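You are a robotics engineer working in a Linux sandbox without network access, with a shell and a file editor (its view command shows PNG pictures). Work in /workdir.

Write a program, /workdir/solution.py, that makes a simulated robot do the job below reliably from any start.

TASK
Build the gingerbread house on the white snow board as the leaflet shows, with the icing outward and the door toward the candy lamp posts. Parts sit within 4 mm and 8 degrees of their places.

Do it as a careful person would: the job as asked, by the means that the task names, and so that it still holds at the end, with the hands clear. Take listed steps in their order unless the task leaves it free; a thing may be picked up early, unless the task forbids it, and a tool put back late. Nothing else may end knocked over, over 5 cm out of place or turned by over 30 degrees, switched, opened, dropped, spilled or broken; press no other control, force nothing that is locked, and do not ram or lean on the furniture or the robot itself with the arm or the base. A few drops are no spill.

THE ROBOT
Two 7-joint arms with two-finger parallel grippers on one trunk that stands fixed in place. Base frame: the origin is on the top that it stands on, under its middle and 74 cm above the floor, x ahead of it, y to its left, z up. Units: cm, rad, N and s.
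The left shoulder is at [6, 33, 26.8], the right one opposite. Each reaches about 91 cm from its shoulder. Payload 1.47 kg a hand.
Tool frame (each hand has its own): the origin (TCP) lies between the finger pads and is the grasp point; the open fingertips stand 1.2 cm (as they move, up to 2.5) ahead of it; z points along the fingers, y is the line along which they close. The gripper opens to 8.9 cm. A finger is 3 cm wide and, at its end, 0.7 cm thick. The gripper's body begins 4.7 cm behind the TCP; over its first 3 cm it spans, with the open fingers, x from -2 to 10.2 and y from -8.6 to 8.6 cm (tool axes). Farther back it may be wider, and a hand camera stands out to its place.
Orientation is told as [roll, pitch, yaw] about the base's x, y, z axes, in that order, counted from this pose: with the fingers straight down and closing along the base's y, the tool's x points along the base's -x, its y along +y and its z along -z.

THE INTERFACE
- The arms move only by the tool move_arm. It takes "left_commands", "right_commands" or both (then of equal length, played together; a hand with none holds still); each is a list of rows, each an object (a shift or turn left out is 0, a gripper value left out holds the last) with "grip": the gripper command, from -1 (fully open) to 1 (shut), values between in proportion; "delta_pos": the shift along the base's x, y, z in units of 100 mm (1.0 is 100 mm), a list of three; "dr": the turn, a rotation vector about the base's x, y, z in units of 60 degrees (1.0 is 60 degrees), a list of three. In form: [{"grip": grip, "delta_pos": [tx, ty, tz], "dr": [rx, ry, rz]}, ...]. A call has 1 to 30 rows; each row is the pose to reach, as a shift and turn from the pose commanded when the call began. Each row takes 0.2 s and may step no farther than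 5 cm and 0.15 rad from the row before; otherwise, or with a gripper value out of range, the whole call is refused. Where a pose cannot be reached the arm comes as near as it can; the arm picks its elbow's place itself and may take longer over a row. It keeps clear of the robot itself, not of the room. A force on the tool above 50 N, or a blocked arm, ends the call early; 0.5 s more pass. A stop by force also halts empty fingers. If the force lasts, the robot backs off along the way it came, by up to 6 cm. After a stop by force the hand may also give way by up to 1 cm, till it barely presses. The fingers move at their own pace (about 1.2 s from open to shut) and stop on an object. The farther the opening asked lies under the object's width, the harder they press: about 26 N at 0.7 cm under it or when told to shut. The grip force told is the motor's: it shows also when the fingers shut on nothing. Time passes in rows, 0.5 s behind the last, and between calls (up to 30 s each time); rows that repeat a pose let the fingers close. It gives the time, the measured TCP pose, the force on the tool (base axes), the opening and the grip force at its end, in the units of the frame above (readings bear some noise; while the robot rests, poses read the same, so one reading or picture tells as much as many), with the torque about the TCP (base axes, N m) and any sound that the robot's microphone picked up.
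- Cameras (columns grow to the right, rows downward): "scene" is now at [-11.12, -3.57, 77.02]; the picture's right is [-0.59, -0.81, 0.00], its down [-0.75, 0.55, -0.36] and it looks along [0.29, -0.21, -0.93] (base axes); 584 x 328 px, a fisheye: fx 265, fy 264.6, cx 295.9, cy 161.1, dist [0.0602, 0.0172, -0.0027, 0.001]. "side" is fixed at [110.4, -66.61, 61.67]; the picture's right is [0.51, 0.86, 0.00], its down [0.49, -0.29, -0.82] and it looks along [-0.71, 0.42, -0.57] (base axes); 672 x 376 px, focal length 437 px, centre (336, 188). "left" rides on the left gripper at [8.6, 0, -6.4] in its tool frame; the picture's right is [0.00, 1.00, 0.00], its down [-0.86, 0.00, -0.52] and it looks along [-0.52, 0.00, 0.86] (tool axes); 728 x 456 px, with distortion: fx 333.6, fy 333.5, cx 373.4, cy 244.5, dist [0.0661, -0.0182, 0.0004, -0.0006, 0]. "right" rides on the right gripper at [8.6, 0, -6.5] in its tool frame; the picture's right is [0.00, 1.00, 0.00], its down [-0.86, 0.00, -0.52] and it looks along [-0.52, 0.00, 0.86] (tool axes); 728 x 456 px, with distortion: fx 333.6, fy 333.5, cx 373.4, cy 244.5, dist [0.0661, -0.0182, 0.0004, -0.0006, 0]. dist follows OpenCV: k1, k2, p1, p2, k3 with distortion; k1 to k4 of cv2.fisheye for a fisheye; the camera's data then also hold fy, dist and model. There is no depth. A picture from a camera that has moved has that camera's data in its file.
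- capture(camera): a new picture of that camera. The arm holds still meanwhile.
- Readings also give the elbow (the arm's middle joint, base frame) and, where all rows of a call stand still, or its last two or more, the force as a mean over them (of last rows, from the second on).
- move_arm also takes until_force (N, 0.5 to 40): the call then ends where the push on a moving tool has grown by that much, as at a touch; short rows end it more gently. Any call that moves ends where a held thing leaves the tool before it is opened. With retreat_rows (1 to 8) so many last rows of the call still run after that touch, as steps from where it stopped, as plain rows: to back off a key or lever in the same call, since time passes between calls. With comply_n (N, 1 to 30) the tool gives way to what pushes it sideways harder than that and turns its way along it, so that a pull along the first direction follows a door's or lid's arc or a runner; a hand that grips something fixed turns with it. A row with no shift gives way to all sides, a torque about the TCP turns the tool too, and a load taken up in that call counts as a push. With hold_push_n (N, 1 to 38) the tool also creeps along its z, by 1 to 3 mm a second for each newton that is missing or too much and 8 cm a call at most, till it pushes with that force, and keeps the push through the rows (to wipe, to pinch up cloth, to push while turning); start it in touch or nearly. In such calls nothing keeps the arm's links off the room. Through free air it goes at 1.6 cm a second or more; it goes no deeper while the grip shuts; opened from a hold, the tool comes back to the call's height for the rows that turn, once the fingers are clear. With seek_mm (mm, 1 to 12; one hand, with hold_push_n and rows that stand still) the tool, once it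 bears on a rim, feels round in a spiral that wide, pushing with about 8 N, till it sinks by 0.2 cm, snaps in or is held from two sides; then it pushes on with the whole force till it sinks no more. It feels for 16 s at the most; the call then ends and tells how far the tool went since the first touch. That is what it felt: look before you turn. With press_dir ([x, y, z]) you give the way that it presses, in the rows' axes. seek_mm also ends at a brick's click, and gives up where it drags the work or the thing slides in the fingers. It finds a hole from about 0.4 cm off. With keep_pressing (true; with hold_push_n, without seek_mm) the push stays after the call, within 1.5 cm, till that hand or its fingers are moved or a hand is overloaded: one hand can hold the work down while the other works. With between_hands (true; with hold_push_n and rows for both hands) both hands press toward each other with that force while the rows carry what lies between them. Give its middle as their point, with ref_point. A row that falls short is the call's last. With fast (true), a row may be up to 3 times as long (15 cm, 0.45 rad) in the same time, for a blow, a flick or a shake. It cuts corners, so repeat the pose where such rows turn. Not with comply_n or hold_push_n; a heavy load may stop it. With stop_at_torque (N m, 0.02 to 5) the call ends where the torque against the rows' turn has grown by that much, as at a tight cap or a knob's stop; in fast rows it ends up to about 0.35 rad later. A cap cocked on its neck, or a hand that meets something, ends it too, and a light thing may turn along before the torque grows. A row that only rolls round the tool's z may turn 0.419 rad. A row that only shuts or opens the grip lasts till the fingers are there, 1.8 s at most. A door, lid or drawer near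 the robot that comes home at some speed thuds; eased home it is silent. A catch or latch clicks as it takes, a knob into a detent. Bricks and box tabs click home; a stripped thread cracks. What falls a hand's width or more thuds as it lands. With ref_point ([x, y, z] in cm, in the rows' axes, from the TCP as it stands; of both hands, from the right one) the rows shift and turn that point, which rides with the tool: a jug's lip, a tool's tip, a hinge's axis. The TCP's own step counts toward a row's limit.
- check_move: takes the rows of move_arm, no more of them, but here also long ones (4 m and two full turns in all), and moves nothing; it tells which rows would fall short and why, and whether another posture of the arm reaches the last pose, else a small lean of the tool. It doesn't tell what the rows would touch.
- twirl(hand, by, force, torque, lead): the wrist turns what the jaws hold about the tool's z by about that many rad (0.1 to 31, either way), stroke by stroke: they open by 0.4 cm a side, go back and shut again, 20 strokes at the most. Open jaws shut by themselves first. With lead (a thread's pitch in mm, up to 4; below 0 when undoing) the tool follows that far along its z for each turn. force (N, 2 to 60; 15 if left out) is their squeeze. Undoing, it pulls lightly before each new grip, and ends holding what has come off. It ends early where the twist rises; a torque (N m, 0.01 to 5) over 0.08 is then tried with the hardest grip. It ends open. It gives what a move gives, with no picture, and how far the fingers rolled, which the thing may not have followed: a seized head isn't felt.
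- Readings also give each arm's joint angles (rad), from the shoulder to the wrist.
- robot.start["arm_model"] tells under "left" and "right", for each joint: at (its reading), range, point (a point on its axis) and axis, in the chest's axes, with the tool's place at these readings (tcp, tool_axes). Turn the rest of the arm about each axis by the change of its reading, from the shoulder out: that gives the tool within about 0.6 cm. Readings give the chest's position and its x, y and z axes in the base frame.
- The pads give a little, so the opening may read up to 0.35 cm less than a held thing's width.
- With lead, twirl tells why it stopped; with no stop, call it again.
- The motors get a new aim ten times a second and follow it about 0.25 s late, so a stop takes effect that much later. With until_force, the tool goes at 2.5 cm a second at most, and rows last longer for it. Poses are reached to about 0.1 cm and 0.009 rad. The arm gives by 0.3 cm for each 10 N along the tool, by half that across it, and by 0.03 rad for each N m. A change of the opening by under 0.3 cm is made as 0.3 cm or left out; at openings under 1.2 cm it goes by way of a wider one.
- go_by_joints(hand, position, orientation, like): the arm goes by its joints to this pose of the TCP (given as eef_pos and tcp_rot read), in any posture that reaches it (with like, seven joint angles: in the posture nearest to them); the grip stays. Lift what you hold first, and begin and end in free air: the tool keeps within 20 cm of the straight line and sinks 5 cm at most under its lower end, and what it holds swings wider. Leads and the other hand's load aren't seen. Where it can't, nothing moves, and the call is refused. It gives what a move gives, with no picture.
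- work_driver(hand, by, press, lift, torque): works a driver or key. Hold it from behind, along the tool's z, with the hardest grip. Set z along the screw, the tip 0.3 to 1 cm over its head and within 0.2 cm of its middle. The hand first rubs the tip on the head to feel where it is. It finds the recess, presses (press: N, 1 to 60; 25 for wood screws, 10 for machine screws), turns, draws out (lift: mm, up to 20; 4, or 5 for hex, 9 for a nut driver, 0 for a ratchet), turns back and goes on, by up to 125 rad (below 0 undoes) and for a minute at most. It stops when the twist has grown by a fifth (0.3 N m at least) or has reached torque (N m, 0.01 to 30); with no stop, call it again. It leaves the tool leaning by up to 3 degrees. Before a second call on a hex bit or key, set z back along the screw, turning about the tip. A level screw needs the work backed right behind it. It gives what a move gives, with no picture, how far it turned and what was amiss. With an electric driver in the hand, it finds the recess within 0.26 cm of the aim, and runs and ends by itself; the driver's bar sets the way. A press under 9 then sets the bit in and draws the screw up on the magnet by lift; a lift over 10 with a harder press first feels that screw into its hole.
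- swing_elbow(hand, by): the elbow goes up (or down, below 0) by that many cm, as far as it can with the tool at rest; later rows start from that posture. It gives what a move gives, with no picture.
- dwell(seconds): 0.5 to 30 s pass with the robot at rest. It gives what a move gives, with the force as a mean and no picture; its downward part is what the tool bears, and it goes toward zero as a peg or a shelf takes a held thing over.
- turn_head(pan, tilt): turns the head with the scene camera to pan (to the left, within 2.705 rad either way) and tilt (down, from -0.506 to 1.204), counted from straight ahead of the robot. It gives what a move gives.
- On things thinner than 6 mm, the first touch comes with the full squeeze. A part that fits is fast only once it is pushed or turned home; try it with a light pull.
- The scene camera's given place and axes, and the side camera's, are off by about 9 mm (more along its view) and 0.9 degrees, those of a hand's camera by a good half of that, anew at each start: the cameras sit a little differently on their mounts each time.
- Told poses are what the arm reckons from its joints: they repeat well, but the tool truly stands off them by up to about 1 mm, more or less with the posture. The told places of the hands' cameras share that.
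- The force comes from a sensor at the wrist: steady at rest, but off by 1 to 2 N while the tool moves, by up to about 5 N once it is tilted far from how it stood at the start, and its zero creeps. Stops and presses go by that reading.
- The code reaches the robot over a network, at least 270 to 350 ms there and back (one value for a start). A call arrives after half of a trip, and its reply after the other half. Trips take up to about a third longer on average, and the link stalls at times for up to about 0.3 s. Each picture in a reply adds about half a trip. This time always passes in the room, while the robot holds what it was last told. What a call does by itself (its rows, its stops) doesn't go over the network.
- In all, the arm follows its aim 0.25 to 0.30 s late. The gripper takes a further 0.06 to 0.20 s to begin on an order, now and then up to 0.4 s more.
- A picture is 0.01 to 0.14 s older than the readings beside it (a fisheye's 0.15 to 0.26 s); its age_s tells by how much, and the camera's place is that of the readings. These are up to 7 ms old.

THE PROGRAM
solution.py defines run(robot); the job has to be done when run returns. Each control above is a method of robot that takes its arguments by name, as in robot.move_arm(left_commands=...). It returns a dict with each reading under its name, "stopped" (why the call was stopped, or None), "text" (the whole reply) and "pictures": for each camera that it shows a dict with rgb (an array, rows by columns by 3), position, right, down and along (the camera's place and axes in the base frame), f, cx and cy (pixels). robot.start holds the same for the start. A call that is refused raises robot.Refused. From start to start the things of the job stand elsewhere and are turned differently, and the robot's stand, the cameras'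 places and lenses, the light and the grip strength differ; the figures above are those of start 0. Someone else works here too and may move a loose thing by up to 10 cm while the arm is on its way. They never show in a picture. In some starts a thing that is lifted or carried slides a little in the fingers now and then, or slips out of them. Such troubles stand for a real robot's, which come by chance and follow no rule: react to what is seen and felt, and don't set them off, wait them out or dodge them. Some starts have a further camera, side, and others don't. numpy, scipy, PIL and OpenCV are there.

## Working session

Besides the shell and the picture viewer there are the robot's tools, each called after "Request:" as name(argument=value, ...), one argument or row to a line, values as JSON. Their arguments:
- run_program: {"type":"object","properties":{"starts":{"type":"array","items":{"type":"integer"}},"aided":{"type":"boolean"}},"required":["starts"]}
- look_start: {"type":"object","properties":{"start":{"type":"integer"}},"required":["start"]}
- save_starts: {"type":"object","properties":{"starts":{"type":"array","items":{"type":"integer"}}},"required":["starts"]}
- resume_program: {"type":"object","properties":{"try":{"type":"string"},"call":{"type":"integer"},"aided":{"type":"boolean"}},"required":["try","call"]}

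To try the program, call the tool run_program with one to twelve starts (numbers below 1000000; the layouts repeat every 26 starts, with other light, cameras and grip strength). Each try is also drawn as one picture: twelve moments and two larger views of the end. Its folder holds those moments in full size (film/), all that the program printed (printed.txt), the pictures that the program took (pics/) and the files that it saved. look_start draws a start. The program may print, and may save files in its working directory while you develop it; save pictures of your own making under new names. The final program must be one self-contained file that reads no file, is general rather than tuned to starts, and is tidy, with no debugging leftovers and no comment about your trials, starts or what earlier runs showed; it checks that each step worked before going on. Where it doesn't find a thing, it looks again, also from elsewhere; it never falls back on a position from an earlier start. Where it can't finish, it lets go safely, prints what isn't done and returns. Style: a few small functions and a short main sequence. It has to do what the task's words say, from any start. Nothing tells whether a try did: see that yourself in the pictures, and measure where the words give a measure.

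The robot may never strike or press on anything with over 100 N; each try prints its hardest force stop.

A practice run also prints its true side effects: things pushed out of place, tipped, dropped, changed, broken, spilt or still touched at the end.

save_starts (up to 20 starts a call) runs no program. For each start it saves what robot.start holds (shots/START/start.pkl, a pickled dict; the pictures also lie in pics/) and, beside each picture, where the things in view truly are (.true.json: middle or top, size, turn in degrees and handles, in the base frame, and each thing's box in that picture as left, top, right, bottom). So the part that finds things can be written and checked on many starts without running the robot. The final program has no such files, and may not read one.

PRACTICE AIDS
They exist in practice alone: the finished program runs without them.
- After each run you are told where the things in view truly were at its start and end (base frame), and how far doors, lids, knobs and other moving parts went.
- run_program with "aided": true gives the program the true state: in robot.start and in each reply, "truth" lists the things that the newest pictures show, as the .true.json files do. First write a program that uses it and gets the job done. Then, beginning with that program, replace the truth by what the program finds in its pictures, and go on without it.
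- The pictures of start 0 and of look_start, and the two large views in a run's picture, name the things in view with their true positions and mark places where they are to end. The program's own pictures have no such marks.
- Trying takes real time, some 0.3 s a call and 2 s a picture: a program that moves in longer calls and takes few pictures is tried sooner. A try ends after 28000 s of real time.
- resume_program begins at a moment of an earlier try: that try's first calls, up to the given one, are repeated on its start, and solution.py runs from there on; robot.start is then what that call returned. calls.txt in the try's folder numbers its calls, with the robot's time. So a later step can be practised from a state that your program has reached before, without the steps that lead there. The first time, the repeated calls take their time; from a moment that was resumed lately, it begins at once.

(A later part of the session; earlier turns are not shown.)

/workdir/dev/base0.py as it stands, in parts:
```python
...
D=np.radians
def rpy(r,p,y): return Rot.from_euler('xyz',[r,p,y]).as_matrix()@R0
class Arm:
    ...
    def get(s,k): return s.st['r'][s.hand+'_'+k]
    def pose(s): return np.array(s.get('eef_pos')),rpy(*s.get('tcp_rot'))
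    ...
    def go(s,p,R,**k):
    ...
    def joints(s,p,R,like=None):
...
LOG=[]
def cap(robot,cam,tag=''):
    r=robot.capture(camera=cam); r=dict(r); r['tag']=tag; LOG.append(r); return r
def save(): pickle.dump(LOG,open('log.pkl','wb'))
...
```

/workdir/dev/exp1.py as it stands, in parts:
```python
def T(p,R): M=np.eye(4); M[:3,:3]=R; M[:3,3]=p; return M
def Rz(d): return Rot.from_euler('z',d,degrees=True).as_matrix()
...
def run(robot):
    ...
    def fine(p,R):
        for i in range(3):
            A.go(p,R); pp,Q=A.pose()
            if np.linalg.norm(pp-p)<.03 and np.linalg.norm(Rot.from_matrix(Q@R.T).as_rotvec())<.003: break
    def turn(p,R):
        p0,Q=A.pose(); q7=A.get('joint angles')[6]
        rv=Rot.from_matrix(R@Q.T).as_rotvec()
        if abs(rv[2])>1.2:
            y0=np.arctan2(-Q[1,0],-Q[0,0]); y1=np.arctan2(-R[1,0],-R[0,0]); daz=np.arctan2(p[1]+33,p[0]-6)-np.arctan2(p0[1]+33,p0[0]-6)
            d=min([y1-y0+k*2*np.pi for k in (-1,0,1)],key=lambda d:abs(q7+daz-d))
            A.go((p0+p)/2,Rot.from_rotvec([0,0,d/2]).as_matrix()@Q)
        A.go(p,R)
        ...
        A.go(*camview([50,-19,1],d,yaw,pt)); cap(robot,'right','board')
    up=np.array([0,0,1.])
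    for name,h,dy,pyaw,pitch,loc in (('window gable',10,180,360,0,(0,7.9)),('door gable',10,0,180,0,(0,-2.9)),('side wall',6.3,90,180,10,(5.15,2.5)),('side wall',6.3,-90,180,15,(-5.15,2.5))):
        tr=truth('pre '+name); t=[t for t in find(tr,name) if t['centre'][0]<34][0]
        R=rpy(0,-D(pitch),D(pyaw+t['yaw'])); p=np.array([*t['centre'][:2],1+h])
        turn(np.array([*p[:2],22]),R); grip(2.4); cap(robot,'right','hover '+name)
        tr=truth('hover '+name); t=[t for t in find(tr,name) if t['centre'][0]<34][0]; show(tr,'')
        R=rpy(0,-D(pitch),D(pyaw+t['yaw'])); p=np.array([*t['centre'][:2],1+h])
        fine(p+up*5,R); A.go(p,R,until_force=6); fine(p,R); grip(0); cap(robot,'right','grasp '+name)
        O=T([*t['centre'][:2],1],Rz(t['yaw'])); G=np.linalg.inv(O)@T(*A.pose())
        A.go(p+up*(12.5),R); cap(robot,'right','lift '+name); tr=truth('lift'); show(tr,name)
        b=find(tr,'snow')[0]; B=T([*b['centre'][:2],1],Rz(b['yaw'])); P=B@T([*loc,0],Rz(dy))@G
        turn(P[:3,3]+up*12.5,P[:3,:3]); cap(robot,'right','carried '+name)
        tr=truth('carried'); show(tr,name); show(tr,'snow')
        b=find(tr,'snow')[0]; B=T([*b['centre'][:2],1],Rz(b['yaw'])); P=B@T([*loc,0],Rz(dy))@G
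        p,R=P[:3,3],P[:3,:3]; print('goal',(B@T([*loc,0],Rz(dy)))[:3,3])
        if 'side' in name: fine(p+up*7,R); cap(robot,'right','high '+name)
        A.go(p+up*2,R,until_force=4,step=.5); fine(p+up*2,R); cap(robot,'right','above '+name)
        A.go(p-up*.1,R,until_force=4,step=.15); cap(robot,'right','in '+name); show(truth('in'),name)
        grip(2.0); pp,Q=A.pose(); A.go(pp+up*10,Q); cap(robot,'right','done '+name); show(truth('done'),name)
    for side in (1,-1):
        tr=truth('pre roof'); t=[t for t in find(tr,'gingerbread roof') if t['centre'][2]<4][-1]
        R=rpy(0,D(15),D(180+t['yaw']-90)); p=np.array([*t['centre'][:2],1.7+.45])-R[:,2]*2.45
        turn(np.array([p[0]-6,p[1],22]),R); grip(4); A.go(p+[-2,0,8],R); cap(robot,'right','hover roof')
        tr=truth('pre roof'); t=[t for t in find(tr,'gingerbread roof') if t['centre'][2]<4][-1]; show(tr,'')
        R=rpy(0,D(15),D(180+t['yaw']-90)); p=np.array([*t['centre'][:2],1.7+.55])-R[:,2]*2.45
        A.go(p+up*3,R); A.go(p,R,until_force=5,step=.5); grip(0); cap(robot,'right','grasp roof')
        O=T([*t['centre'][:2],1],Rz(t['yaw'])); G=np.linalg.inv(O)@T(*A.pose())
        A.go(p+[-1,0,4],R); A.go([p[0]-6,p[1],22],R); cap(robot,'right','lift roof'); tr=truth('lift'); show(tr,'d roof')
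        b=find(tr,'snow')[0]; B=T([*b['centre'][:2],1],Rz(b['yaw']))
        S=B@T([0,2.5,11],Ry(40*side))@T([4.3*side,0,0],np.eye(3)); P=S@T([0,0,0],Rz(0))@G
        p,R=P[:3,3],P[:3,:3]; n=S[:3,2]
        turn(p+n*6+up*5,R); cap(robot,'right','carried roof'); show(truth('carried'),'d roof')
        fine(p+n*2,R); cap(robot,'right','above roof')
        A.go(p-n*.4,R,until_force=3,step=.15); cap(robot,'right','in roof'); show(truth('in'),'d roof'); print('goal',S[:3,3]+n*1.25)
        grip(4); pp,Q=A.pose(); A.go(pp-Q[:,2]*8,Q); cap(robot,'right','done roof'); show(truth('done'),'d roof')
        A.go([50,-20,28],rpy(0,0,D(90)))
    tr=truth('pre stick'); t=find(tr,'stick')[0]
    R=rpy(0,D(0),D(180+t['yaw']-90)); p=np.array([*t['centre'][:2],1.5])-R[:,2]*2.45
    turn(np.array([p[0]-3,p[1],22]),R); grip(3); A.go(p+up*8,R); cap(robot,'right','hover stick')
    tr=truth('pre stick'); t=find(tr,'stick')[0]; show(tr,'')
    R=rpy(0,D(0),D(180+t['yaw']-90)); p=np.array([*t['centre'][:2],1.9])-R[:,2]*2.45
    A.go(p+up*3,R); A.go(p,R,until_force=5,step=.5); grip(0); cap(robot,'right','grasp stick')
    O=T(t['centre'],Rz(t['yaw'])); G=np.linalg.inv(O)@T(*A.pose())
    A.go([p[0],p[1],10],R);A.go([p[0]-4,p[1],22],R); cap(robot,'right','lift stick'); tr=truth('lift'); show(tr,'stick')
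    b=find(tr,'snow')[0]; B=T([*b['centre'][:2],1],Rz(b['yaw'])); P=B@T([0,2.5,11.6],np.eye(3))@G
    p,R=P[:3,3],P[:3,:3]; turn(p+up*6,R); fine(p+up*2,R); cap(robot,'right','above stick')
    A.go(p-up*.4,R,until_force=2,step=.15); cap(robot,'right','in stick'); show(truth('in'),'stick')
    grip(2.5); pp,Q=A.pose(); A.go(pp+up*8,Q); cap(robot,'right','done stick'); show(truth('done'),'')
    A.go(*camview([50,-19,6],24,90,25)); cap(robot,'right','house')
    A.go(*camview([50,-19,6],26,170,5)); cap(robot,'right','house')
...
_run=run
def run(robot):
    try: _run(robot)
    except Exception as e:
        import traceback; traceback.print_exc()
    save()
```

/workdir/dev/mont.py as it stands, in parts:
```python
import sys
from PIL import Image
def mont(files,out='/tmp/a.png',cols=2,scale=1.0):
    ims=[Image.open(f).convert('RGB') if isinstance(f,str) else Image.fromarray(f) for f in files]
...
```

View /tmp/a.png

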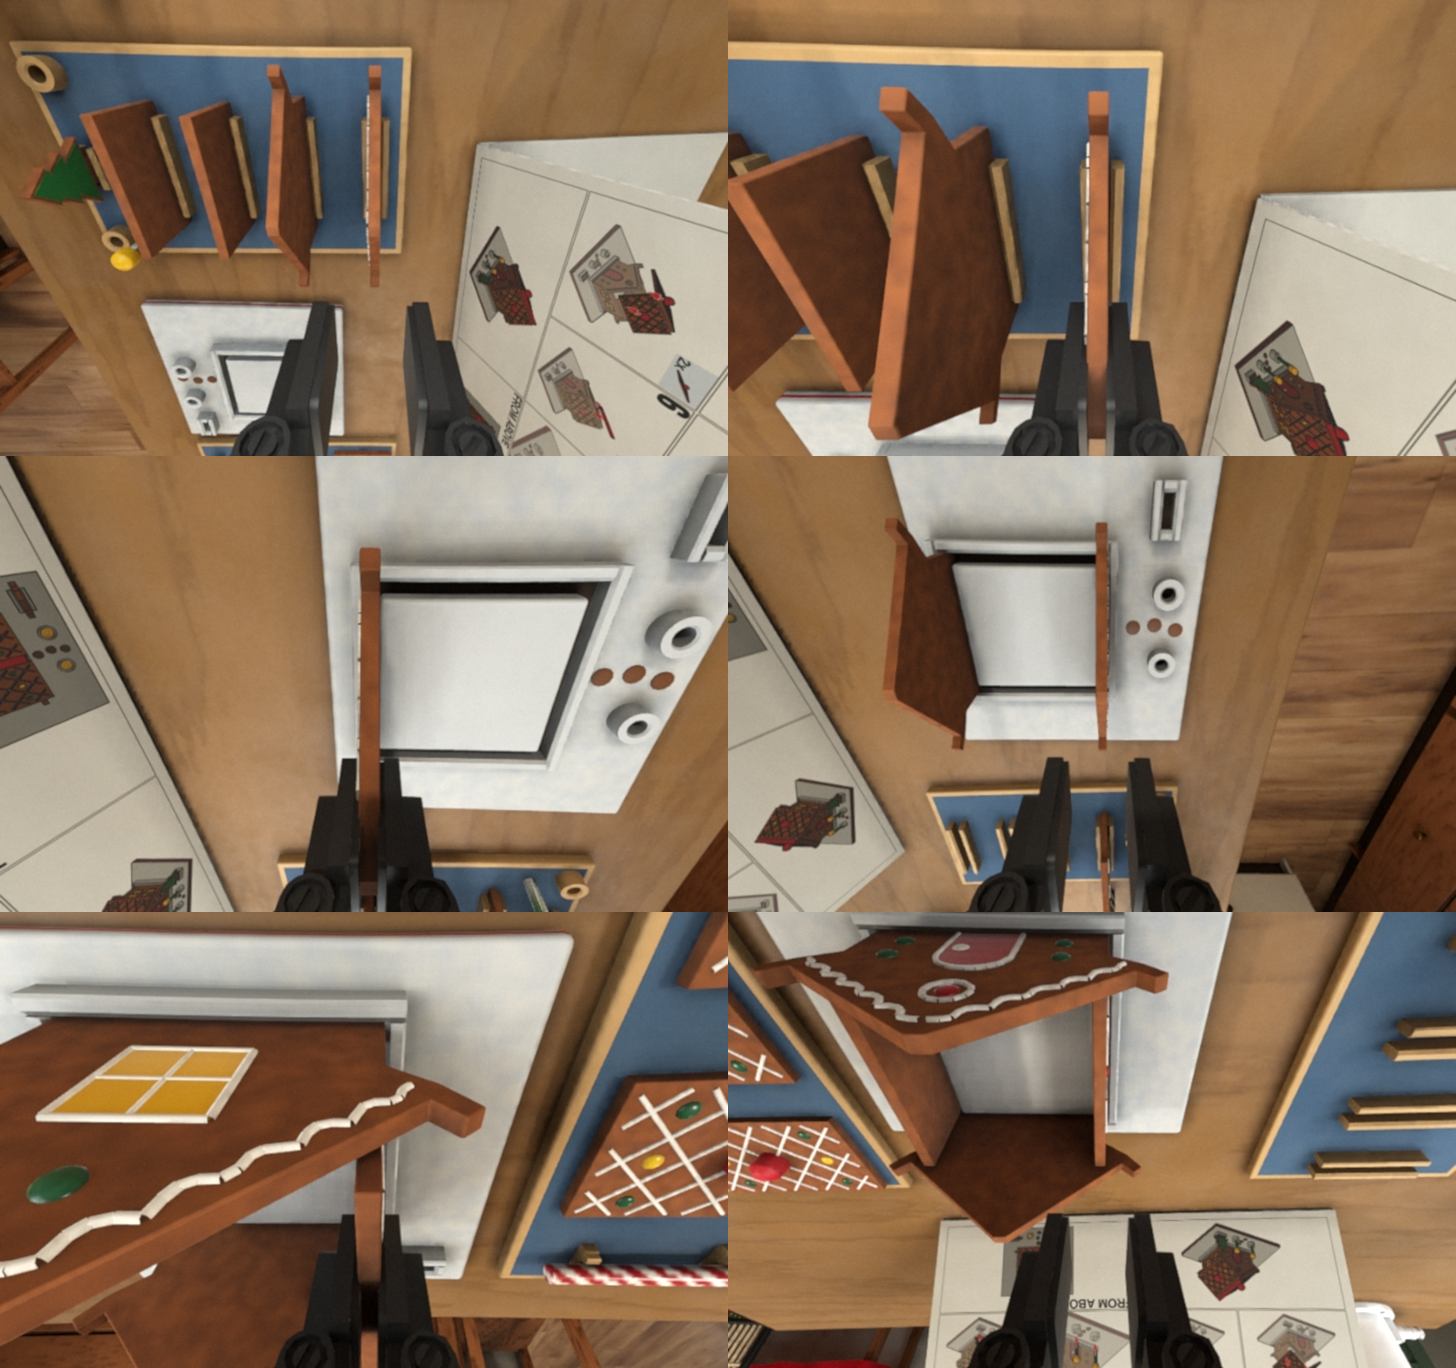

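View /tmp/b.png

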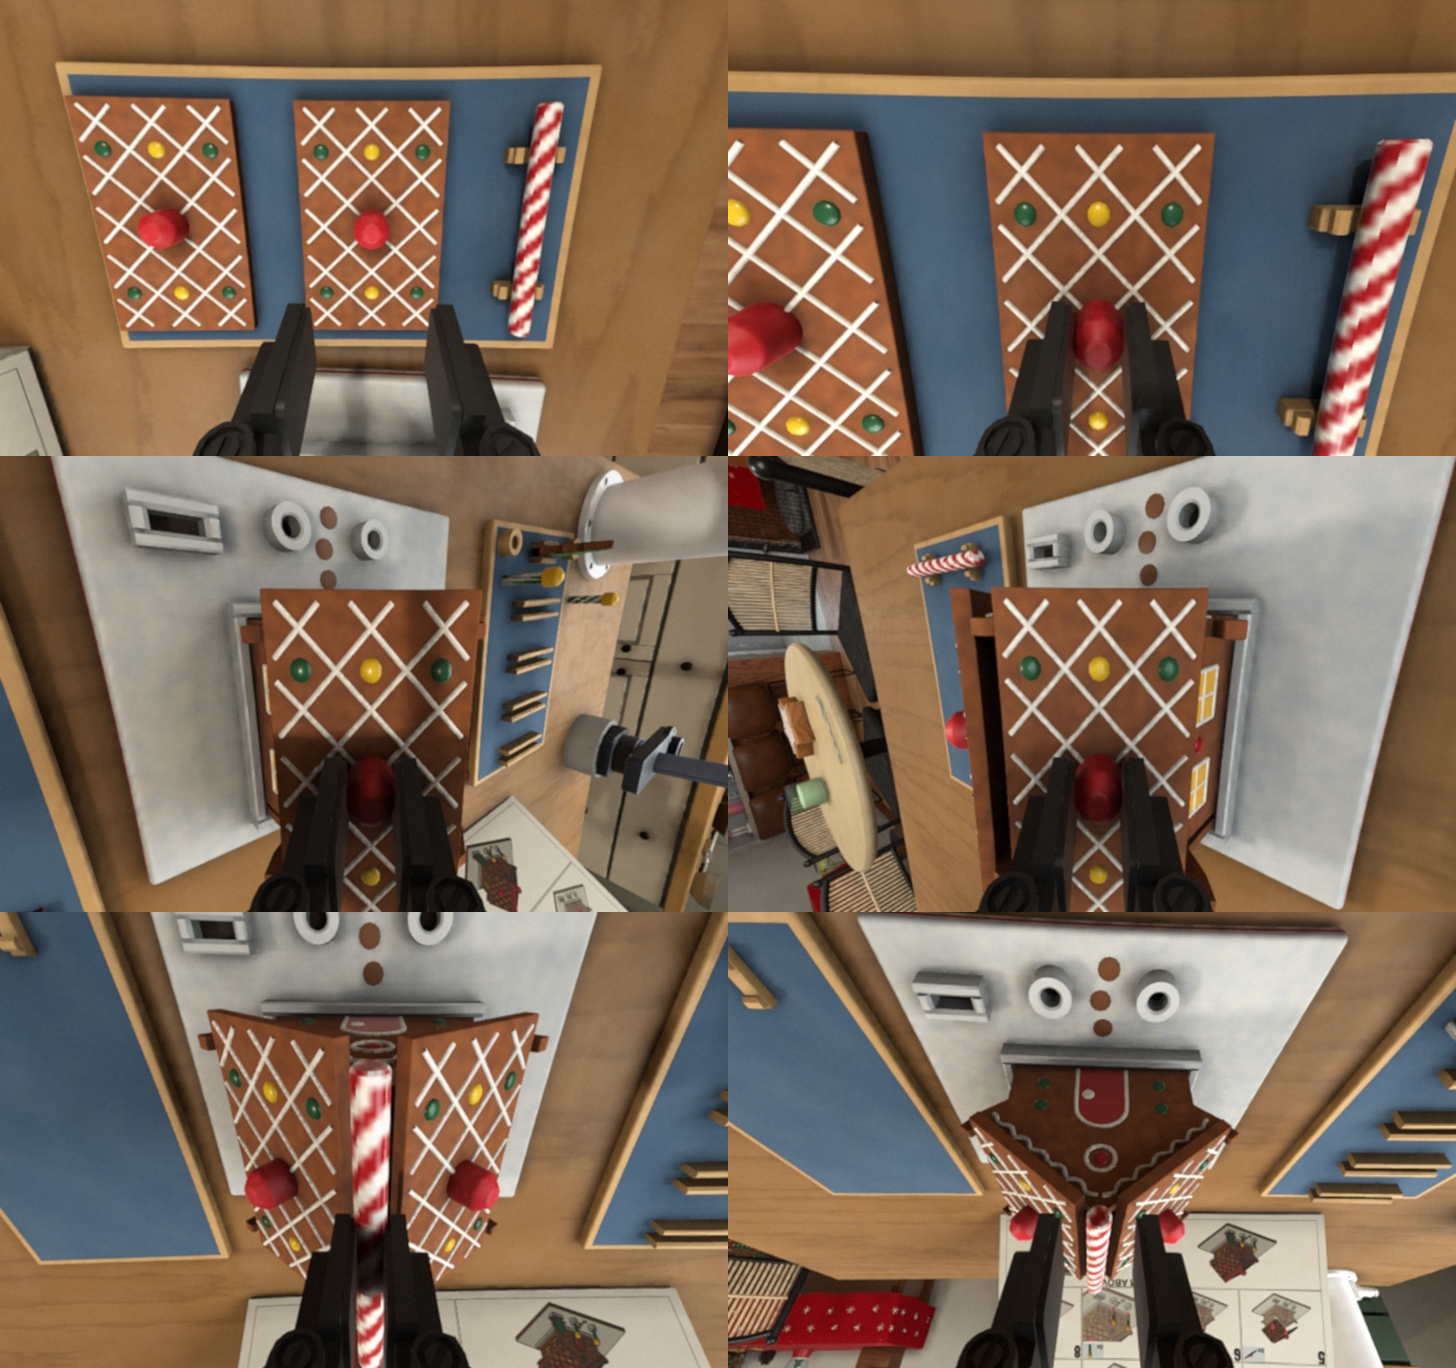

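```bash
cd /workdir; cat > dev/exp2.py <<'E'
def g(w): return float(np.clip(1-2*w/8.9,-1,1))
def run(robot):
    st={'r':robot.start}
    L=Arm(robot,'left',st); A=Arm(robot,'right',st)
    key=min({46.27:0,38.92:1,45.46:2,45.98:3,46.29:4,48.98:5}.items(),key=lambda k:abs(k[0]-robot.start['left_eef_pos'][0]))[1]
    w,tilt=[(0,15),(1.9,15),(1.8,15),(1.6,15),(1.3,15),(0,0)][key]
    out=[]
    def grip(w):
        r=robot.move_arm(right_commands=[{'grip':g(w)}]); st['r']=r; out.append(('grip',w,r['right_grip_width'],r['right_finger_force'],r['right_contact_force'],r['stopped']))
    p,R=L.pose(); L.go([p[0],p[1],40],R)
    p,R=A.pose(); A.go([p[0],p[1],35],R)
    A.joints([60,-25,25],rpy(0,0,D(180)),[.2,0,0,1.8,0,1.2,0]); grip(4)
    R=rpy(0,D(tilt),D(180)); p=np.array([72.5,-20.2,1.7+.55])-R[:,2]*2.45
    A.go(p+[0,0,4],R); A.go(p,R,step=.5); grip(w)
    A.go(p+[0,0,3],R); t=robot.capture(camera='side')['truth']; out.append([(a['centre'],a['yaw'],a['tilt']) for a in t if 'd roof' in a['name']]); out.append((A.get('grip_width'),A.get('finger_force')))
    A.go(p+[0,0,.05],R,step=.3); grip(4); A.go(p+[0,0,6],R)
    print('\n'*3+' '*900); print('VAR',w,tilt,*out,sep='\n')
E
cat dev/base0.py dev/exp2.py > solution.py
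```

```text
(no output)
```

Request:
run_program(
  starts=[1,4,5,6,7,9],
  aided=true,
)

```text
start 1: the program ran to its end; ended at 22 s after 12 calls; force stops 0; side effects: gh roof broken; picture: runs/006_start1/film.png
truly, at the start (base frame, cm): white snow board middle [50.2, -21.2, 1.2], turned -2.0 degrees; gingerbread window gable middle [23.5, -6.8, 6.5], turned 0.0 degrees; gingerbread door gable middle [23.5, -12.4, 6.5], turned 0.0 degrees; gingerbread side wall middle [23.5, -18.0, 4.2], turned 0.0 degrees; gingerbread side wall middle [23.5, -23.6, 4.2], turned 0.0 degrees; gingerbread roof middle [72.5, -8.6, 2.3], turned 90.0 degrees; gingerbread roof middle [72.5, -20.2, 2.3], turned 90.0 degrees; peppermint ridge stick middle [72.5, -29.2, 2.3], turned 90.0 degrees; candy lamp post middle [11.4, -24.1, 2.8], turned 49.0 degrees; candy lamp post middle [29.6, -26.6, 3.8], turned 14.0 degrees; iced fir cookie middle [23.5, -29.2, 4.4], turned 0.0 degrees; gingerbread leaflet middle [42.4, 11.7, 13.3], turned 2.0 degrees; gingerbread rack middle [23.5, -18.0, 1.2], turned 0.0 degrees; roof board middle [72.5, -18.0, 1.1], turned 0.0 degrees
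truly, at the end (base frame, cm): white snow board middle [50.2, -21.2, 1.2], turned -2.0 degrees; gingerbread window gable middle [23.5, -6.8, 6.5], turned 0.0 degrees; gingerbread door gable middle [23.5, -12.4, 6.5], turned 0.0 degrees; gingerbread side wall middle [23.5, -18.0, 4.2], turned 0.0 degrees; gingerbread side wall middle [23.5, -23.6, 4.2], turned 0.0 degrees; gingerbread roof middle [72.5, -8.6, 2.3], turned 90.0 degrees; gingerbread roof middle [72.5, -20.3, 2.3], turned 90.0 degrees; peppermint ridge stick middle [72.5, -29.2, 2.3], turned 90.0 degrees; candy lamp post middle [11.4, -24.1, 2.8], turned 49.0 degrees; candy lamp post middle [29.6, -26.6, 3.8], turned 14.0 degrees; iced fir cookie middle [23.5, -29.2, 4.4], turned 0.0 degrees; roof board middle [72.5, -18.0, 1.1], turned 0.0 degrees; gingerbread leaflet middle [42.4, 11.7, 13.3], turned 2.0 degrees
left go [46.27 -1.84 40.  ] err [ 0.04  0.05 -0.09] [0. 0. 0.] None [0.534, 0.251, 0.225, 1.237, -0.056, 1.66, -2.395] [0.3, -0.1, -0.2] 1.7
right go [ 30.12 -46.09  35.  ] err [-0.05  0.01  0.  ] [-0.     0.    -0.002] None [-0.956, -0.737, 0.293, 2.279, 0.194, 1.574, 2.405] [0.0, -0.4, 0.0] 3.1
right joints [ 60 -25  25] err [0.   0.05 0.01] [-0.002 -0.     0.004] None [0.101, 0.243, 0.054, 1.674, -0.016, 1.225, 0.155] 6.8
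right go [ 71.87 -20.2    8.62] err [ 0.   -0.02 -0.06] [0.005 0.002 0.002] None [0.216, 0.668, -0.019, 1.6, -0.059, 0.618, 0.248] [0.2, -0.6, -0.7] 11.0
right go [ 71.87 -20.2    4.62] err [0.   0.01 0.06] [-0.002 -0.     0.   ] None [0.227, 0.737, -0.03, 1.606, -0.068, 0.543, 0.262] [0.5, -0.4, -0.6] 13.4
right go [ 71.87 -20.2    7.62] err [ 0.03 -0.07 -0.01] [-0.002 -0.002 -0.001] None [0.225, 0.684, -0.028, 1.602, -0.066, 0.597, 0.257] [0.3, 0.1, -0.9] 16.1
right go [ 71.87 -20.2    4.67] err [-0.03  0.04  0.05] [-0.002 -0.     0.   ] None [0.227, 0.735, -0.03, 1.609, -0.068, 0.543, 0.262] [0.5, -0.3, -1.0] 19.4
right go [ 71.87 -20.2   10.62] err [ 0.01 -0.02 -0.13] [ 0.006 -0.    -0.   ] None [0.22, 0.635, -0.021, 1.593, -0.059, 0.654, 0.248] [0.3, -0.6, -0.5] 22.1



                                                                                                                                                                                                                                                                                                                                                                                                                                                                                                                                                                                                                                                                                                                                                                                                                                                                                                                                    
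VAR
0
15
('grip', 4, 4.0, 0.1, [0.2, -0.2, 0.2], None)
('grip', 0, 1.79, 27.7, [0.0, 0.3, -0.3], None)
[([72.5, -8.6, 2.3], 90.0, 0), ([72.5, -20.3, 5.1], 90.0, 0)]
(1.76, 27.8)
('grip', 4, 4.0, 0.1, [0.7, -0.4, -0.5], None)

start 4: the program ran to its end; ended at 23 s after 12 calls; force stops 0; side effects: none; picture: runs/006_start4/film.png
truly, at the start (base frame, cm): white snow board middle [49.1, -23.0, 1.2], turned 3.0 degrees; gingerbread window gable middle [23.5, -6.8, 6.5], turned 0.0 degrees; gingerbread door gable middle [23.5, -12.4, 6.5], turned 0.0 degrees; gingerbread side wall middle [23.5, -18.0, 4.2], turned 0.0 degrees; gingerbread side wall middle [23.5, -23.6, 4.2], turned 0.0 degrees; gingerbread roof middle [72.5, -8.6, 2.3], turned 90.0 degrees; gingerbread roof middle [72.5, -20.2, 2.3], turned 90.0 degrees; peppermint ridge stick middle [72.5, -29.2, 2.3], turned 90.0 degrees; candy lamp post middle [12.7, -12.9, 2.8], turned 167.0 degrees; candy lamp post middle [34.0, -18.8, 2.8], turned -48.0 degrees; iced fir cookie middle [23.5, -29.2, 4.4], turned 0.0 degrees; gingerbread leaflet middle [39.7, 10.0, 13.3], turned 0.0 degrees; gingerbread rack middle [23.5, -18.0, 1.2], turned 0.0 degrees
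truly, at the end (base frame, cm): white snow board middle [49.1, -23.0, 1.2], turned 3.0 degrees; gingerbread window gable middle [23.5, -6.8, 6.5], turned 0.0 degrees; gingerbread door gable middle [23.5, -12.4, 6.5], turned 0.0 degrees; gingerbread side wall middle [23.5, -18.0, 4.2], turned 0.0 degrees; gingerbread side wall middle [23.5, -23.6, 4.2], turned 0.0 degrees; gingerbread roof middle [72.5, -8.6, 2.3], turned 90.0 degrees; gingerbread roof middle [72.4, -20.2, 2.3], turned 90.0 degrees; peppermint ridge stick middle [72.5, -29.2, 2.3], turned 90.0 degrees; candy lamp post middle [12.7, -12.9, 2.8], turned 167.0 degrees; candy lamp post middle [34.0, -18.8, 2.8], turned -48.0 degrees; iced fir cookie middle [23.5, -29.2, 4.4], turned 0.0 degrees; roof board middle [72.5, -18.0, 1.1], turned 0.0 degrees; gingerbread leaflet middle [39.7, 10.0, 13.3], turned 0.0 degrees; gingerbread rack middle [23.5, -18.0, 1.2], turned 0.0 degrees
left go [38.92 -3.97 40.  ] err [-0.03  0.07 -0.03] [0. 0. 0.] None [0.744, 0.094, 0.106, 1.436, -0.009, 1.613, -2.293] [-0.1, -0.2, -0.2] 1.4
right go [ 38.95 -50.92  35.  ] err [-0.01  0.   -0.05] [0. 0. 0.] None [-1.138, -0.41, 0.506, 2.037, 0.195, 1.47, 2.456] [0.1, 0.2, -0.4] 2.5
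right joints [ 60 -25  25] err [0.03 0.   0.04] [0.003 0.002 0.002] None [0.122, 0.244, 0.026, 1.67, -0.003, 1.229, 0.147] 6.3
right go [ 71.87 -20.2    8.62] err [-0.01  0.03  0.08] [-0.005 -0.    -0.003] None [0.204, 0.667, 0.0, 1.597, -0.098, 0.625, 0.279] [-0.2, 0.1, -0.2] 11.2
right go [ 71.87 -20.2    4.62] err [ 0.02  0.   -0.12] [ 0.002 -0.003 -0.003] None [0.202, 0.738, -0.002, 1.611, -0.098, 0.534, 0.283] [0.0, 0.0, -0.4] 14.6
right go [ 71.87 -20.2    7.62] err [-0.05 -0.01 -1.95] [ 0.001 -0.002 -0.   ] stopped in row 1 (right hand): the held thing left the tool; the commanded pose is now the measured one [0.201, 0.716, 0.0, 1.613, -0.098, 0.559, 0.278] [-0.1, 0.1, -0.8] 17.9
right go [ 71.87 -20.2    4.67] err [-0.05 -0.03  0.  ] [ 0.001 -0.003 -0.001] None [0.202, 0.735, -0.002, 1.613, -0.099, 0.538, 0.281] [-0.1, 0.1, -1.1] 20.1
right go [ 71.87 -20.2   10.62] err [0.01 0.06 0.  ] [-0.    -0.    -0.001] None [0.199, 0.637, 0.005, 1.588, -0.091, 0.663, 0.269] [0.1, -0.2, -0.5] 23.1



                                                                                                                                                                                                                                                                                                                                                                                                                                                                                                                                                                                                                                                                                                                                                                                                                                                                                                                                    
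VAR
1.9
15
('grip', 4, 4.0, 0.0, [0.0, -0.1, -0.2], None)
('grip', 1.9, 2.16, 0.0, [0.0, 0.0, -0.2], None)
[([72.5, -8.6, 2.3], 90.0, 0), ([72.5, -20.2, 3.4], 90.0, 0)]
(1.96, 2.8)
('grip', 4, 4.05, 0.0, [-0.2, 0.0, -0.2], None)

start 5: the program ran to its end; ended at 23 s after 12 calls; force stops 0; side effects: none; picture: runs/006_start5/film.png
truly, at the start (base frame, cm): white snow board middle [48.5, -18.0, 1.2], turned 9.0 degrees; gingerbread window gable middle [23.5, -6.8, 6.5], turned 0.0 degrees; gingerbread door gable middle [23.5, -12.4, 6.5], turned 0.0 degrees; gingerbread side wall middle [23.5, -18.0, 4.2], turned 0.0 degrees; gingerbread side wall middle [23.5, -23.6, 4.2], turned 0.0 degrees; gingerbread roof middle [72.5, -8.6, 2.3], turned 90.0 degrees; gingerbread roof middle [72.5, -20.2, 2.3], turned 90.0 degrees; peppermint ridge stick middle [72.5, -29.2, 2.3], turned 90.0 degrees; candy lamp post middle [10.4, -14.8, 2.8], turned 92.0 degrees; candy lamp post middle [34.8, -27.3, 0.7], turned 66.0 degrees; iced fir cookie middle [23.5, -29.2, 4.4], turned 0.0 degrees; gingerbread leaflet middle [48.9, 10.1, 13.3], turned -1.0 degrees; gingerbread rack middle [23.5, -18.0, 1.2], turned 0.0 degrees; roof board middle [72.5, -18.0, 1.1], turned 0.0 degrees
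truly, at the end (base frame, cm): white snow board middle [48.5, -18.0, 1.2], turned 9.0 degrees; gingerbread window gable middle [23.5, -6.8, 6.5], turned 0.0 degrees; gingerbread door gable middle [23.5, -12.4, 6.5], turned 0.0 degrees; gingerbread side wall middle [23.5, -18.0, 4.2], turned 0.0 degrees; gingerbread side wall middle [23.5, -23.6, 4.2], turned 0.0 degrees; gingerbread roof middle [72.5, -8.6, 2.3], turned 90.0 degrees; gingerbread roof middle [72.5, -20.1, 2.3], turned 90.0 degrees; peppermint ridge stick middle [72.5, -29.2, 2.3], turned 90.0 degrees; candy lamp post middle [10.4, -14.8, 2.8], turned 92.0 degrees; candy lamp post middle [34.8, -27.3, 0.7], turned 66.0 degrees; iced fir cookie middle [23.5, -29.2, 4.4], turned 0.0 degrees; roof board middle [72.5, -18.0, 1.1], turned 0.0 degrees; gingerbread leaflet middle [48.9, 10.1, 13.3], turned -1.0 degrees
left go [45.46 -8.54 40.  ] err [-0.06  0.01  0.01] [ 0.    -0.002  0.   ] None [0.653, 0.452, 0.264, 0.949, -0.115, 1.752, -2.272] [-0.1, 0.6, 0.1] 1.5
right go [ 37.58 -55.    35.  ] err [-0.02  0.04 -0.04] [ 0.    -0.002  0.   ] None [-0.911, -0.326, 0.25, 2.011, 0.08, 1.45, 2.457] [0.1, 0.5, 0.0] 3.0
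right joints [ 60 -25  25] err [0.01 0.03 0.03] [ 0.002 -0.002  0.002] None [0.12, 0.241, 0.03, 1.676, -0.007, 1.223, 0.152] 6.7
right go [ 71.87 -20.2    8.62] err [-0.02 -0.01 -0.02] [-0.003  0.005 -0.004] None [0.199, 0.67, 0.005, 1.593, -0.099, 0.63, 0.279] [0.0, -0.1, -0.5] 11.0
right go [ 71.87 -20.2    4.62] err [0.01 0.01 0.04] [ 0.    -0.003  0.004] None [0.197, 0.737, 0.003, 1.611, -0.105, 0.536, 0.279] [0.3, 0.3, -0.5] 13.7
right go [ 71.87 -20.2    7.62] err [0.03 0.   0.01] [-0.    -0.001 -0.004] None [0.199, 0.684, 0.003, 1.602, -0.101, 0.599, 0.281] [0.4, 0.2, -0.2] 16.6
right go [ 71.87 -20.2    4.67] err [ 0.04  0.03 -0.01] [-0.002 -0.001 -0.004] None [0.202, 0.737, 0.0, 1.606, -0.105, 0.543, 0.288] [0.2, 0.2, -0.8] 19.9
right go [ 71.87 -20.2   10.62] err [-0.07 -0.02 -0.04] [ 0.007 -0.    -0.004] None [0.192, 0.634, 0.012, 1.595, -0.089, 0.656, 0.269] [0.0, 0.6, 0.0] 23.0



                                                                                                                                                                                                                                                                                                                                                                                                                                                                                                                                                                                                                                                                                                                                                                                                                                                                                                                                    
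VAR
1.8
15
('grip', 4, 4.03, 0.1, [0.6, 0.1, 0.3], None)
('grip', 1.8, 2.01, 3.3, [0.5, 0.0, -0.2], None)
[([72.5, -8.6, 2.3], 90.0, 0), ([72.5, -20.2, 5.2], 90.0, 0)]
(2.01, 3.3)
('grip', 4, 3.97, 0.0, [0.2, 0.2, -0.1], None)

start 6: the program ran to its end; ended at 23 s after 12 calls; force stops 0; side effects: none; picture: runs/006_start6/film.png
truly, at the start (base frame, cm): white snow board middle [48.9, -25.3, 1.2], turned -2.0 degrees; gingerbread window gable middle [23.5, -6.8, 6.5], turned 0.0 degrees; gingerbread door gable middle [23.5, -12.4, 6.5], turned 0.0 degrees; gingerbread side wall middle [23.5, -18.0, 4.2], turned 0.0 degrees; gingerbread side wall middle [23.5, -23.6, 4.2], turned 0.0 degrees; gingerbread roof middle [72.5, -8.6, 2.3], turned 90.0 degrees; gingerbread roof middle [72.5, -20.2, 2.3], turned 90.0 degrees; peppermint ridge stick middle [72.5, -29.2, 2.3], turned 90.0 degrees; candy lamp post middle [15.4, -17.1, 3.8], turned -86.0 degrees; candy lamp post middle [34.0, -24.0, 2.8], turned -142.0 degrees; iced fir cookie middle [23.5, -29.2, 4.4], turned 0.0 degrees; gingerbread leaflet middle [51.9, 11.0, 13.3], turned -2.0 degrees; gingerbread rack middle [23.5, -18.0, 1.2], turned 0.0 degrees; roof board middle [72.5, -18.0, 1.1], turned 0.0 degrees
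truly, at the end (base frame, cm): white snow board middle [48.9, -25.3, 1.2], turned -2.0 degrees; gingerbread window gable middle [23.5, -6.8, 6.5], turned 0.0 degrees; gingerbread door gable middle [23.5, -12.4, 6.5], turned 0.0 degrees; gingerbread side wall middle [23.5, -18.0, 4.2], turned 0.0 degrees; gingerbread side wall middle [23.5, -23.6, 4.2], turned 0.0 degrees; gingerbread roof middle [72.5, -8.6, 2.3], turned 90.0 degrees; gingerbread roof middle [72.5, -20.1, 2.3], turned 91.0 degrees; peppermint ridge stick middle [72.5, -29.2, 2.3], turned 90.0 degrees; candy lamp post middle [15.4, -17.1, 3.8], turned -86.0 degrees; candy lamp post middle [34.0, -24.0, 2.8], turned -142.0 degrees; iced fir cookie middle [23.5, -29.2, 4.4], turned 0.0 degrees; roof board middle [72.5, -18.0, 1.1], turned 0.0 degrees; gingerbread leaflet middle [51.9, 11.0, 13.3], turned -2.0 degrees
left go [45.98 -5.22 40.  ] err [0.   0.02 0.01] [-0.001  0.     0.   ] None [0.679, 0.339, 0.117, 1.11, -0.038, 1.695, -2.356] [0.0, -0.1, -0.2] 1.9
right go [ 29.86 -42.14  35.  ] err [ 0.   -0.05  0.  ] [ 0.002 -0.    -0.002] None [-0.922, -0.822, 0.332, 2.313, 0.241, 1.62, 2.463] [0.4, 0.1, 0.0] 3.3
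right joints [ 60 -25  25] err [ 0.02  0.03 -0.03] [0.002 0.002 0.004] None [0.103, 0.246, 0.049, 1.67, -0.01, 1.229, 0.152] 7.0
right go [ 71.87 -20.2    8.62] err [-0.04 -0.03  0.02] [-0.004 -0.003 -0.003] None [0.227, 0.663, -0.028, 1.606, -0.07, 0.613, 0.26] [-0.6, 0.2, -0.3] 11.2
right go [ 71.87 -20.2    4.62] err [0.02 0.01 0.01] [ 0.002  0.004 -0.001] None [0.222, 0.738, -0.024, 1.602, -0.066, 0.548, 0.26] [-0.2, -0.1, 0.0] 13.8
right go [ 71.87 -20.2    7.62] err [ 0.   -0.02 -0.03] [ 0.002  0.002 -0.003] None [0.222, 0.686, -0.023, 1.6, -0.065, 0.602, 0.257] [-0.2, -0.4, 0.1] 17.1
right go [ 71.87 -20.2    4.67] err [0.03 0.04 0.03] [-0.003 -0.003  0.006] None [0.225, 0.735, -0.026, 1.609, -0.072, 0.538, 0.257] [-0.3, -0.2, -0.4] 20.4
right go [ 71.87 -20.2   10.62] err [-0.07 -0.03 -0.01] [ 0.002  0.002 -0.001] None [0.222, 0.634, -0.023, 1.593, -0.063, 0.66, 0.251] [-0.3, 0.0, 0.0] 23.3



                                                                                                                                                                                                                                                                                                                                                                                                                                                                                                                                                                                                                                                                                                                                                                                                                                                                                                                                    
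VAR
1.6
15
('grip', 4, 3.97, 0.0, [0.2, 0.0, -0.2], None)
('grip', 1.6, 1.97, 7.4, [-0.6, 0.0, 2.1], None)
[([72.5, -8.6, 2.3], 90.0, 0), ([72.5, -20.1, 5.2], 90.0, 0)]
(1.97, 7.6)
('grip', 4, 4.0, 0.0, [-0.3, -0.1, 0.0], None)

start 7: the program ran to its end; ended at 23 s after 12 calls; force stops 0; side effects: none; picture: runs/006_start7/film.png
truly, at the start (base frame, cm): white snow board middle [50.4, -18.7, 1.2], turned -3.0 degrees; gingerbread window gable middle [23.5, -6.8, 6.5], turned 0.0 degrees; gingerbread door gable middle [23.5, -12.4, 6.5], turned 0.0 degrees; gingerbread side wall middle [23.5, -18.0, 4.2], turned 0.0 degrees; gingerbread side wall middle [23.5, -23.6, 4.2], turned 0.0 degrees; gingerbread roof middle [72.5, -8.6, 2.3], turned 90.0 degrees; gingerbread roof middle [72.5, -20.2, 2.3], turned 90.0 degrees; peppermint ridge stick middle [72.5, -29.2, 2.3], turned 90.0 degrees; candy lamp post middle [20.5, -26.3, 3.8], turned -19.0 degrees; candy lamp post middle [32.7, -24.8, 2.8], turned -23.0 degrees; iced fir cookie middle [23.5, -29.2, 4.4], turned 0.0 degrees; gingerbread leaflet middle [38.7, 11.5, 13.3], turned 9.0 degrees; gingerbread rack middle [23.5, -18.0, 1.2], turned 0.0 degrees; roof board middle [72.5, -18.0, 1.1], turned 0.0 degrees
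truly, at the end (base frame, cm): white snow board middle [50.4, -18.7, 1.2], turned -3.0 degrees; gingerbread window gable middle [23.5, -6.8, 6.5], turned 0.0 degrees; gingerbread door gable middle [23.5, -12.4, 6.5], turned 0.0 degrees; gingerbread side wall middle [23.5, -18.0, 4.2], turned 0.0 degrees; gingerbread side wall middle [23.5, -23.6, 4.2], turned 0.0 degrees; gingerbread roof middle [72.5, -8.6, 2.3], turned 90.0 degrees; gingerbread roof middle [72.4, -20.2, 2.3], turned 89.0 degrees; peppermint ridge stick middle [72.5, -29.2, 2.3], turned 90.0 degrees; candy lamp post middle [20.5, -26.3, 3.8], turned -19.0 degrees; candy lamp post middle [32.7, -24.8, 2.8], turned -23.0 degrees; iced fir cookie middle [23.5, -29.2, 4.4], turned 0.0 degrees; roof board middle [72.5, -18.0, 1.1], turned 0.0 degrees; gingerbread leaflet middle [38.7, 11.5, 13.3], turned 9.0 degrees
left go [46.29 -0.9  40.  ] err [-0.05 -0.02 -0.04] [ 0.     0.002 -0.001] None [0.45, 0.229, 0.307, 1.274, -0.068, 1.651, -2.398] [-0.1, 0.0, -0.5] 1.6
right go [ 44.56 -46.05  35.  ] err [0.04 0.02 0.01] [-0.    -0.001 -0.002] None [-1.299, -0.374, 0.794, 1.936, 0.265, 1.475, 2.578] [-0.4, -0.1, -0.2] 3.0
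right joints [ 60 -25  25] err [0.   0.05 0.  ] [-0.    -0.002 -0.002] None [0.14, 0.241, 0.009, 1.677, -0.002, 1.222, 0.15] 6.8
right go [ 71.87 -20.2    8.62] err [ 0.03 -0.08 -0.01] [0.002 0.007 0.002] None [0.204, 0.67, -0.003, 1.593, -0.079, 0.628, 0.257] [-0.1, 0.2, -0.3] 11.2
right go [ 71.87 -20.2    4.62] err [0.04 0.07 0.01] [-0.002 -0.003  0.003] None [0.213, 0.738, -0.014, 1.609, -0.089, 0.538, 0.272] [0.0, 0.2, 0.0] 13.7
right go [ 71.87 -20.2    7.62] err [ 0.   -0.06  0.04] [-0.002 -0.003  0.003] None [0.209, 0.681, -0.01, 1.607, -0.084, 0.595, 0.265] [-0.2, 0.0, -0.9] 17.1
right go [ 71.87 -20.2    4.67] err [-0.09  0.01  0.  ] [-0.002 -0.002 -0.006] None [0.216, 0.735, -0.017, 1.613, -0.087, 0.538, 0.281] [0.0, -0.1, -0.6] 20.4
right go [ 71.87 -20.2   10.62] err [ 0.    0.02 -0.04] [-0.     0.004  0.002] None [0.208, 0.639, -0.005, 1.585, -0.077, 0.667, 0.257] [0.0, 0.2, 0.4] 23.2



                                                                                                                                                                                                                                                                                                                                                                                                                                                                                                                                                                                                                                                                                                                                                                                                                                                                                                                                    
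VAR
1.3
15
('grip', 4, 4.03, 0.1, [-0.2, -0.2, -0.2], None)
('grip', 1.3, 1.92, 20.7, [-0.1, 0.1, 0.2], None)
[([72.5, -8.6, 2.3], 90.0, 0), ([72.5, -20.3, 5.3], 90.0, 0)]
(1.92, 20.4)
('grip', 4, 4.0, 0.0, [0.0, -0.2, 0.0], None)

start 9: the program ran to its end; ended at 24 s after 12 calls; force stops 0; side effects: none; picture: runs/006_start9/film.png
truly, at the start (base frame, cm): white snow board middle [48.3, -18.9, 1.2], turned 3.0 degrees; gingerbread window gable middle [23.5, -6.8, 6.5], turned 0.0 degrees; gingerbread door gable middle [23.5, -12.4, 6.5], turned 0.0 degrees; gingerbread side wall middle [23.5, -18.0, 4.2], turned 0.0 degrees; gingerbread side wall middle [23.5, -23.6, 4.2], turned 0.0 degrees; gingerbread roof middle [72.5, -8.6, 2.3], turned 90.0 degrees; gingerbread roof middle [72.5, -20.2, 2.3], turned 90.0 degrees; peppermint ridge stick middle [72.5, -29.2, 2.3], turned 90.0 degrees; candy lamp post middle [11.5, -21.8, 2.8], turned 123.0 degrees; candy lamp post middle [30.1, -29.8, 3.8], turned 0.0 degrees; iced fir cookie middle [23.5, -29.2, 4.4], turned 0.0 degrees; gingerbread leaflet middle [45.2, 11.2, 13.3], turned 8.0 degrees; roof board middle [72.5, -18.0, 1.1], turned 0.0 degrees; gingerbread rack middle [23.5, -18.0, 1.2], turned 0.0 degrees
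truly, at the end (base frame, cm): white snow board middle [48.3, -18.9, 1.2], turned 3.0 degrees; gingerbread window gable middle [23.5, -6.8, 6.5], turned 0.0 degrees; gingerbread door gable middle [23.5, -12.4, 6.5], turned 0.0 degrees; gingerbread side wall middle [23.5, -18.0, 4.2], turned 0.0 degrees; gingerbread side wall middle [23.5, -23.6, 4.2], turned 0.0 degrees; gingerbread roof middle [72.5, -8.6, 2.3], turned 90.0 degrees; gingerbread roof middle [72.4, -20.2, 2.3], turned 90.0 degrees; peppermint ridge stick middle [72.5, -29.2, 2.3], turned 90.0 degrees; candy lamp post middle [30.1, -29.8, 3.8], turned 0.0 degrees; iced fir cookie middle [23.5, -29.2, 4.4], turned 0.0 degrees; roof board middle [72.5, -18.0, 1.1], turned 0.0 degrees; gingerbread leaflet middle [45.2, 11.2, 13.3], turned 8.0 degrees
left go [48.98 -0.77 40.  ] err [-0.04  0.01 -0.07] [0.    0.002 0.   ] None [0.396, 0.323, 0.37, 1.152, -0.115, 1.688, -2.407] [0.0, -0.1, -0.4] 1.9
right go [ 42.03 -48.33  35.  ] err [-0.02 -0.03  0.09] [-0.002 -0.001 -0.   ] None [-1.171, -0.377, 0.621, 1.984, 0.216, 1.47, 2.534] [0.2, -0.3, 0.0] 3.4
right joints [ 60 -25  25] err [-0.02 -0.02 -0.01] [ 0.    -0.004  0.004] None [0.141, 0.239, 0.007, 1.679, -0.002, 1.218, 0.145] 7.1
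right go [ 72.5 -20.2   8.7] err [ 0.03  0.08 -0.06] [ 0.     0.002 -0.   ] None [0.182, 0.887, 0.016, 1.134, -0.012, 1.122, 0.195] [-0.3, -0.3, -0.1] 11.3
right go [ 72.5 -20.2   4.7] err [-0.02 -0.05  0.03] [ 0.     0.002 -0.   ] None [0.18, 0.932, 0.016, 1.169, -0.014, 1.042, 0.195] [0.0, 0.0, -0.3] 13.8
right go [ 72.5 -20.2   7.7] err [ 0.04  0.01 -0.06] [ 0.  0. -0.] None [0.18, 0.895, 0.016, 1.148, -0.012, 1.098, 0.195] [0.1, -0.1, -0.4] 17.2
right go [ 72.5  -20.2    4.75] err [-0.08 -0.02  0.03] [ 0.  0. -0.] None [0.18, 0.929, 0.016, 1.173, -0.014, 1.04, 0.195] [-0.5, -0.5, 1.1] 20.5
right go [ 72.5 -20.2  10.7] err [-0.01  0.   -0.1 ] [ 0.  0. -0.] None [0.182, 0.86, 0.016, 1.121, -0.012, 1.161, 0.195] [-0.4, -0.4, -0.5] 24.1



                                                                                                                                                                                                                                                                                                                                                                                                                                                                                                                                                                                                                                                                                                                                                                                                                                                                                                                                    
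VAR
0
0
('grip', 4, 3.96, 0.0, [-0.3, -0.4, 0.0], None)
('grip', 0, 1.83, 23.9, [0.2, 0.2, 0.1], None)
[([72.5, -8.6, 2.3], 90.0, 0), ([72.5, -20.2, 5.1], 90.0, 0)]
(1.8, 23.8)
('grip', 4, 3.99, 0.0, [0.0, -0.1, -0.2], None)
```

```bash
cd /workdir; python3 - <<'E'
s=open('dev/exp1.py').read()
s=s.replace("fine(p,R); grip(0); cap(robot,'right','grasp '+name)","grip(0.2); cap(robot,'right','grasp '+name)")
s=s.replace("grip(0); cap(robot,'right','grasp roof')","grip(1.45); cap(robot,'right','grasp roof')")
s=s.replace("grip(0); cap(robot,'right','grasp stick')","grip(0.7); cap(robot,'right','grasp stick')")
s=s.replace("for i in range(3):\n            A.go(p,R)","for i in range(1):\n            A.go(p,R)")
s=s.replace("turn(p+n*6+up*5,R)","turn(p+n*1+up*6,R)").replace("A.go(pp-Q[:,2]*8,Q)","A.go(pp-Q[:,2]*2.5,Q); A.go(pp-Q[:,2]*2.5+[-2,0,3],Q)")
s=s.replace("B=T([*b['centre'][:2],1],Rz(b['yaw']))","B=T([*b['centre'][:2],1.2],Rz(b['yaw']))").replace("T([4.3*side,0,0]","T([4.35*side,0,0]")
s=s.replace("""    try: _run(robot)""","""    import sys
    o=sys.stdout; sys.stdout=open('out.txt','w')
    try: _run(robot)""").replace("    save()\n","    sys.stdout.close(); sys.stdout=o\n    for r in LOG: r['pictures']={k:v for k,v in r['pictures'].items() if k!='side'}\n    save()\n")
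open('dev/exp3.py','w').write(s)
E
cat dev/base0.py dev/exp3.py > solution.py; df -h /workdir | tail -1
```

```text
/dev/vda        252G  1.7G   80G   3% /
```

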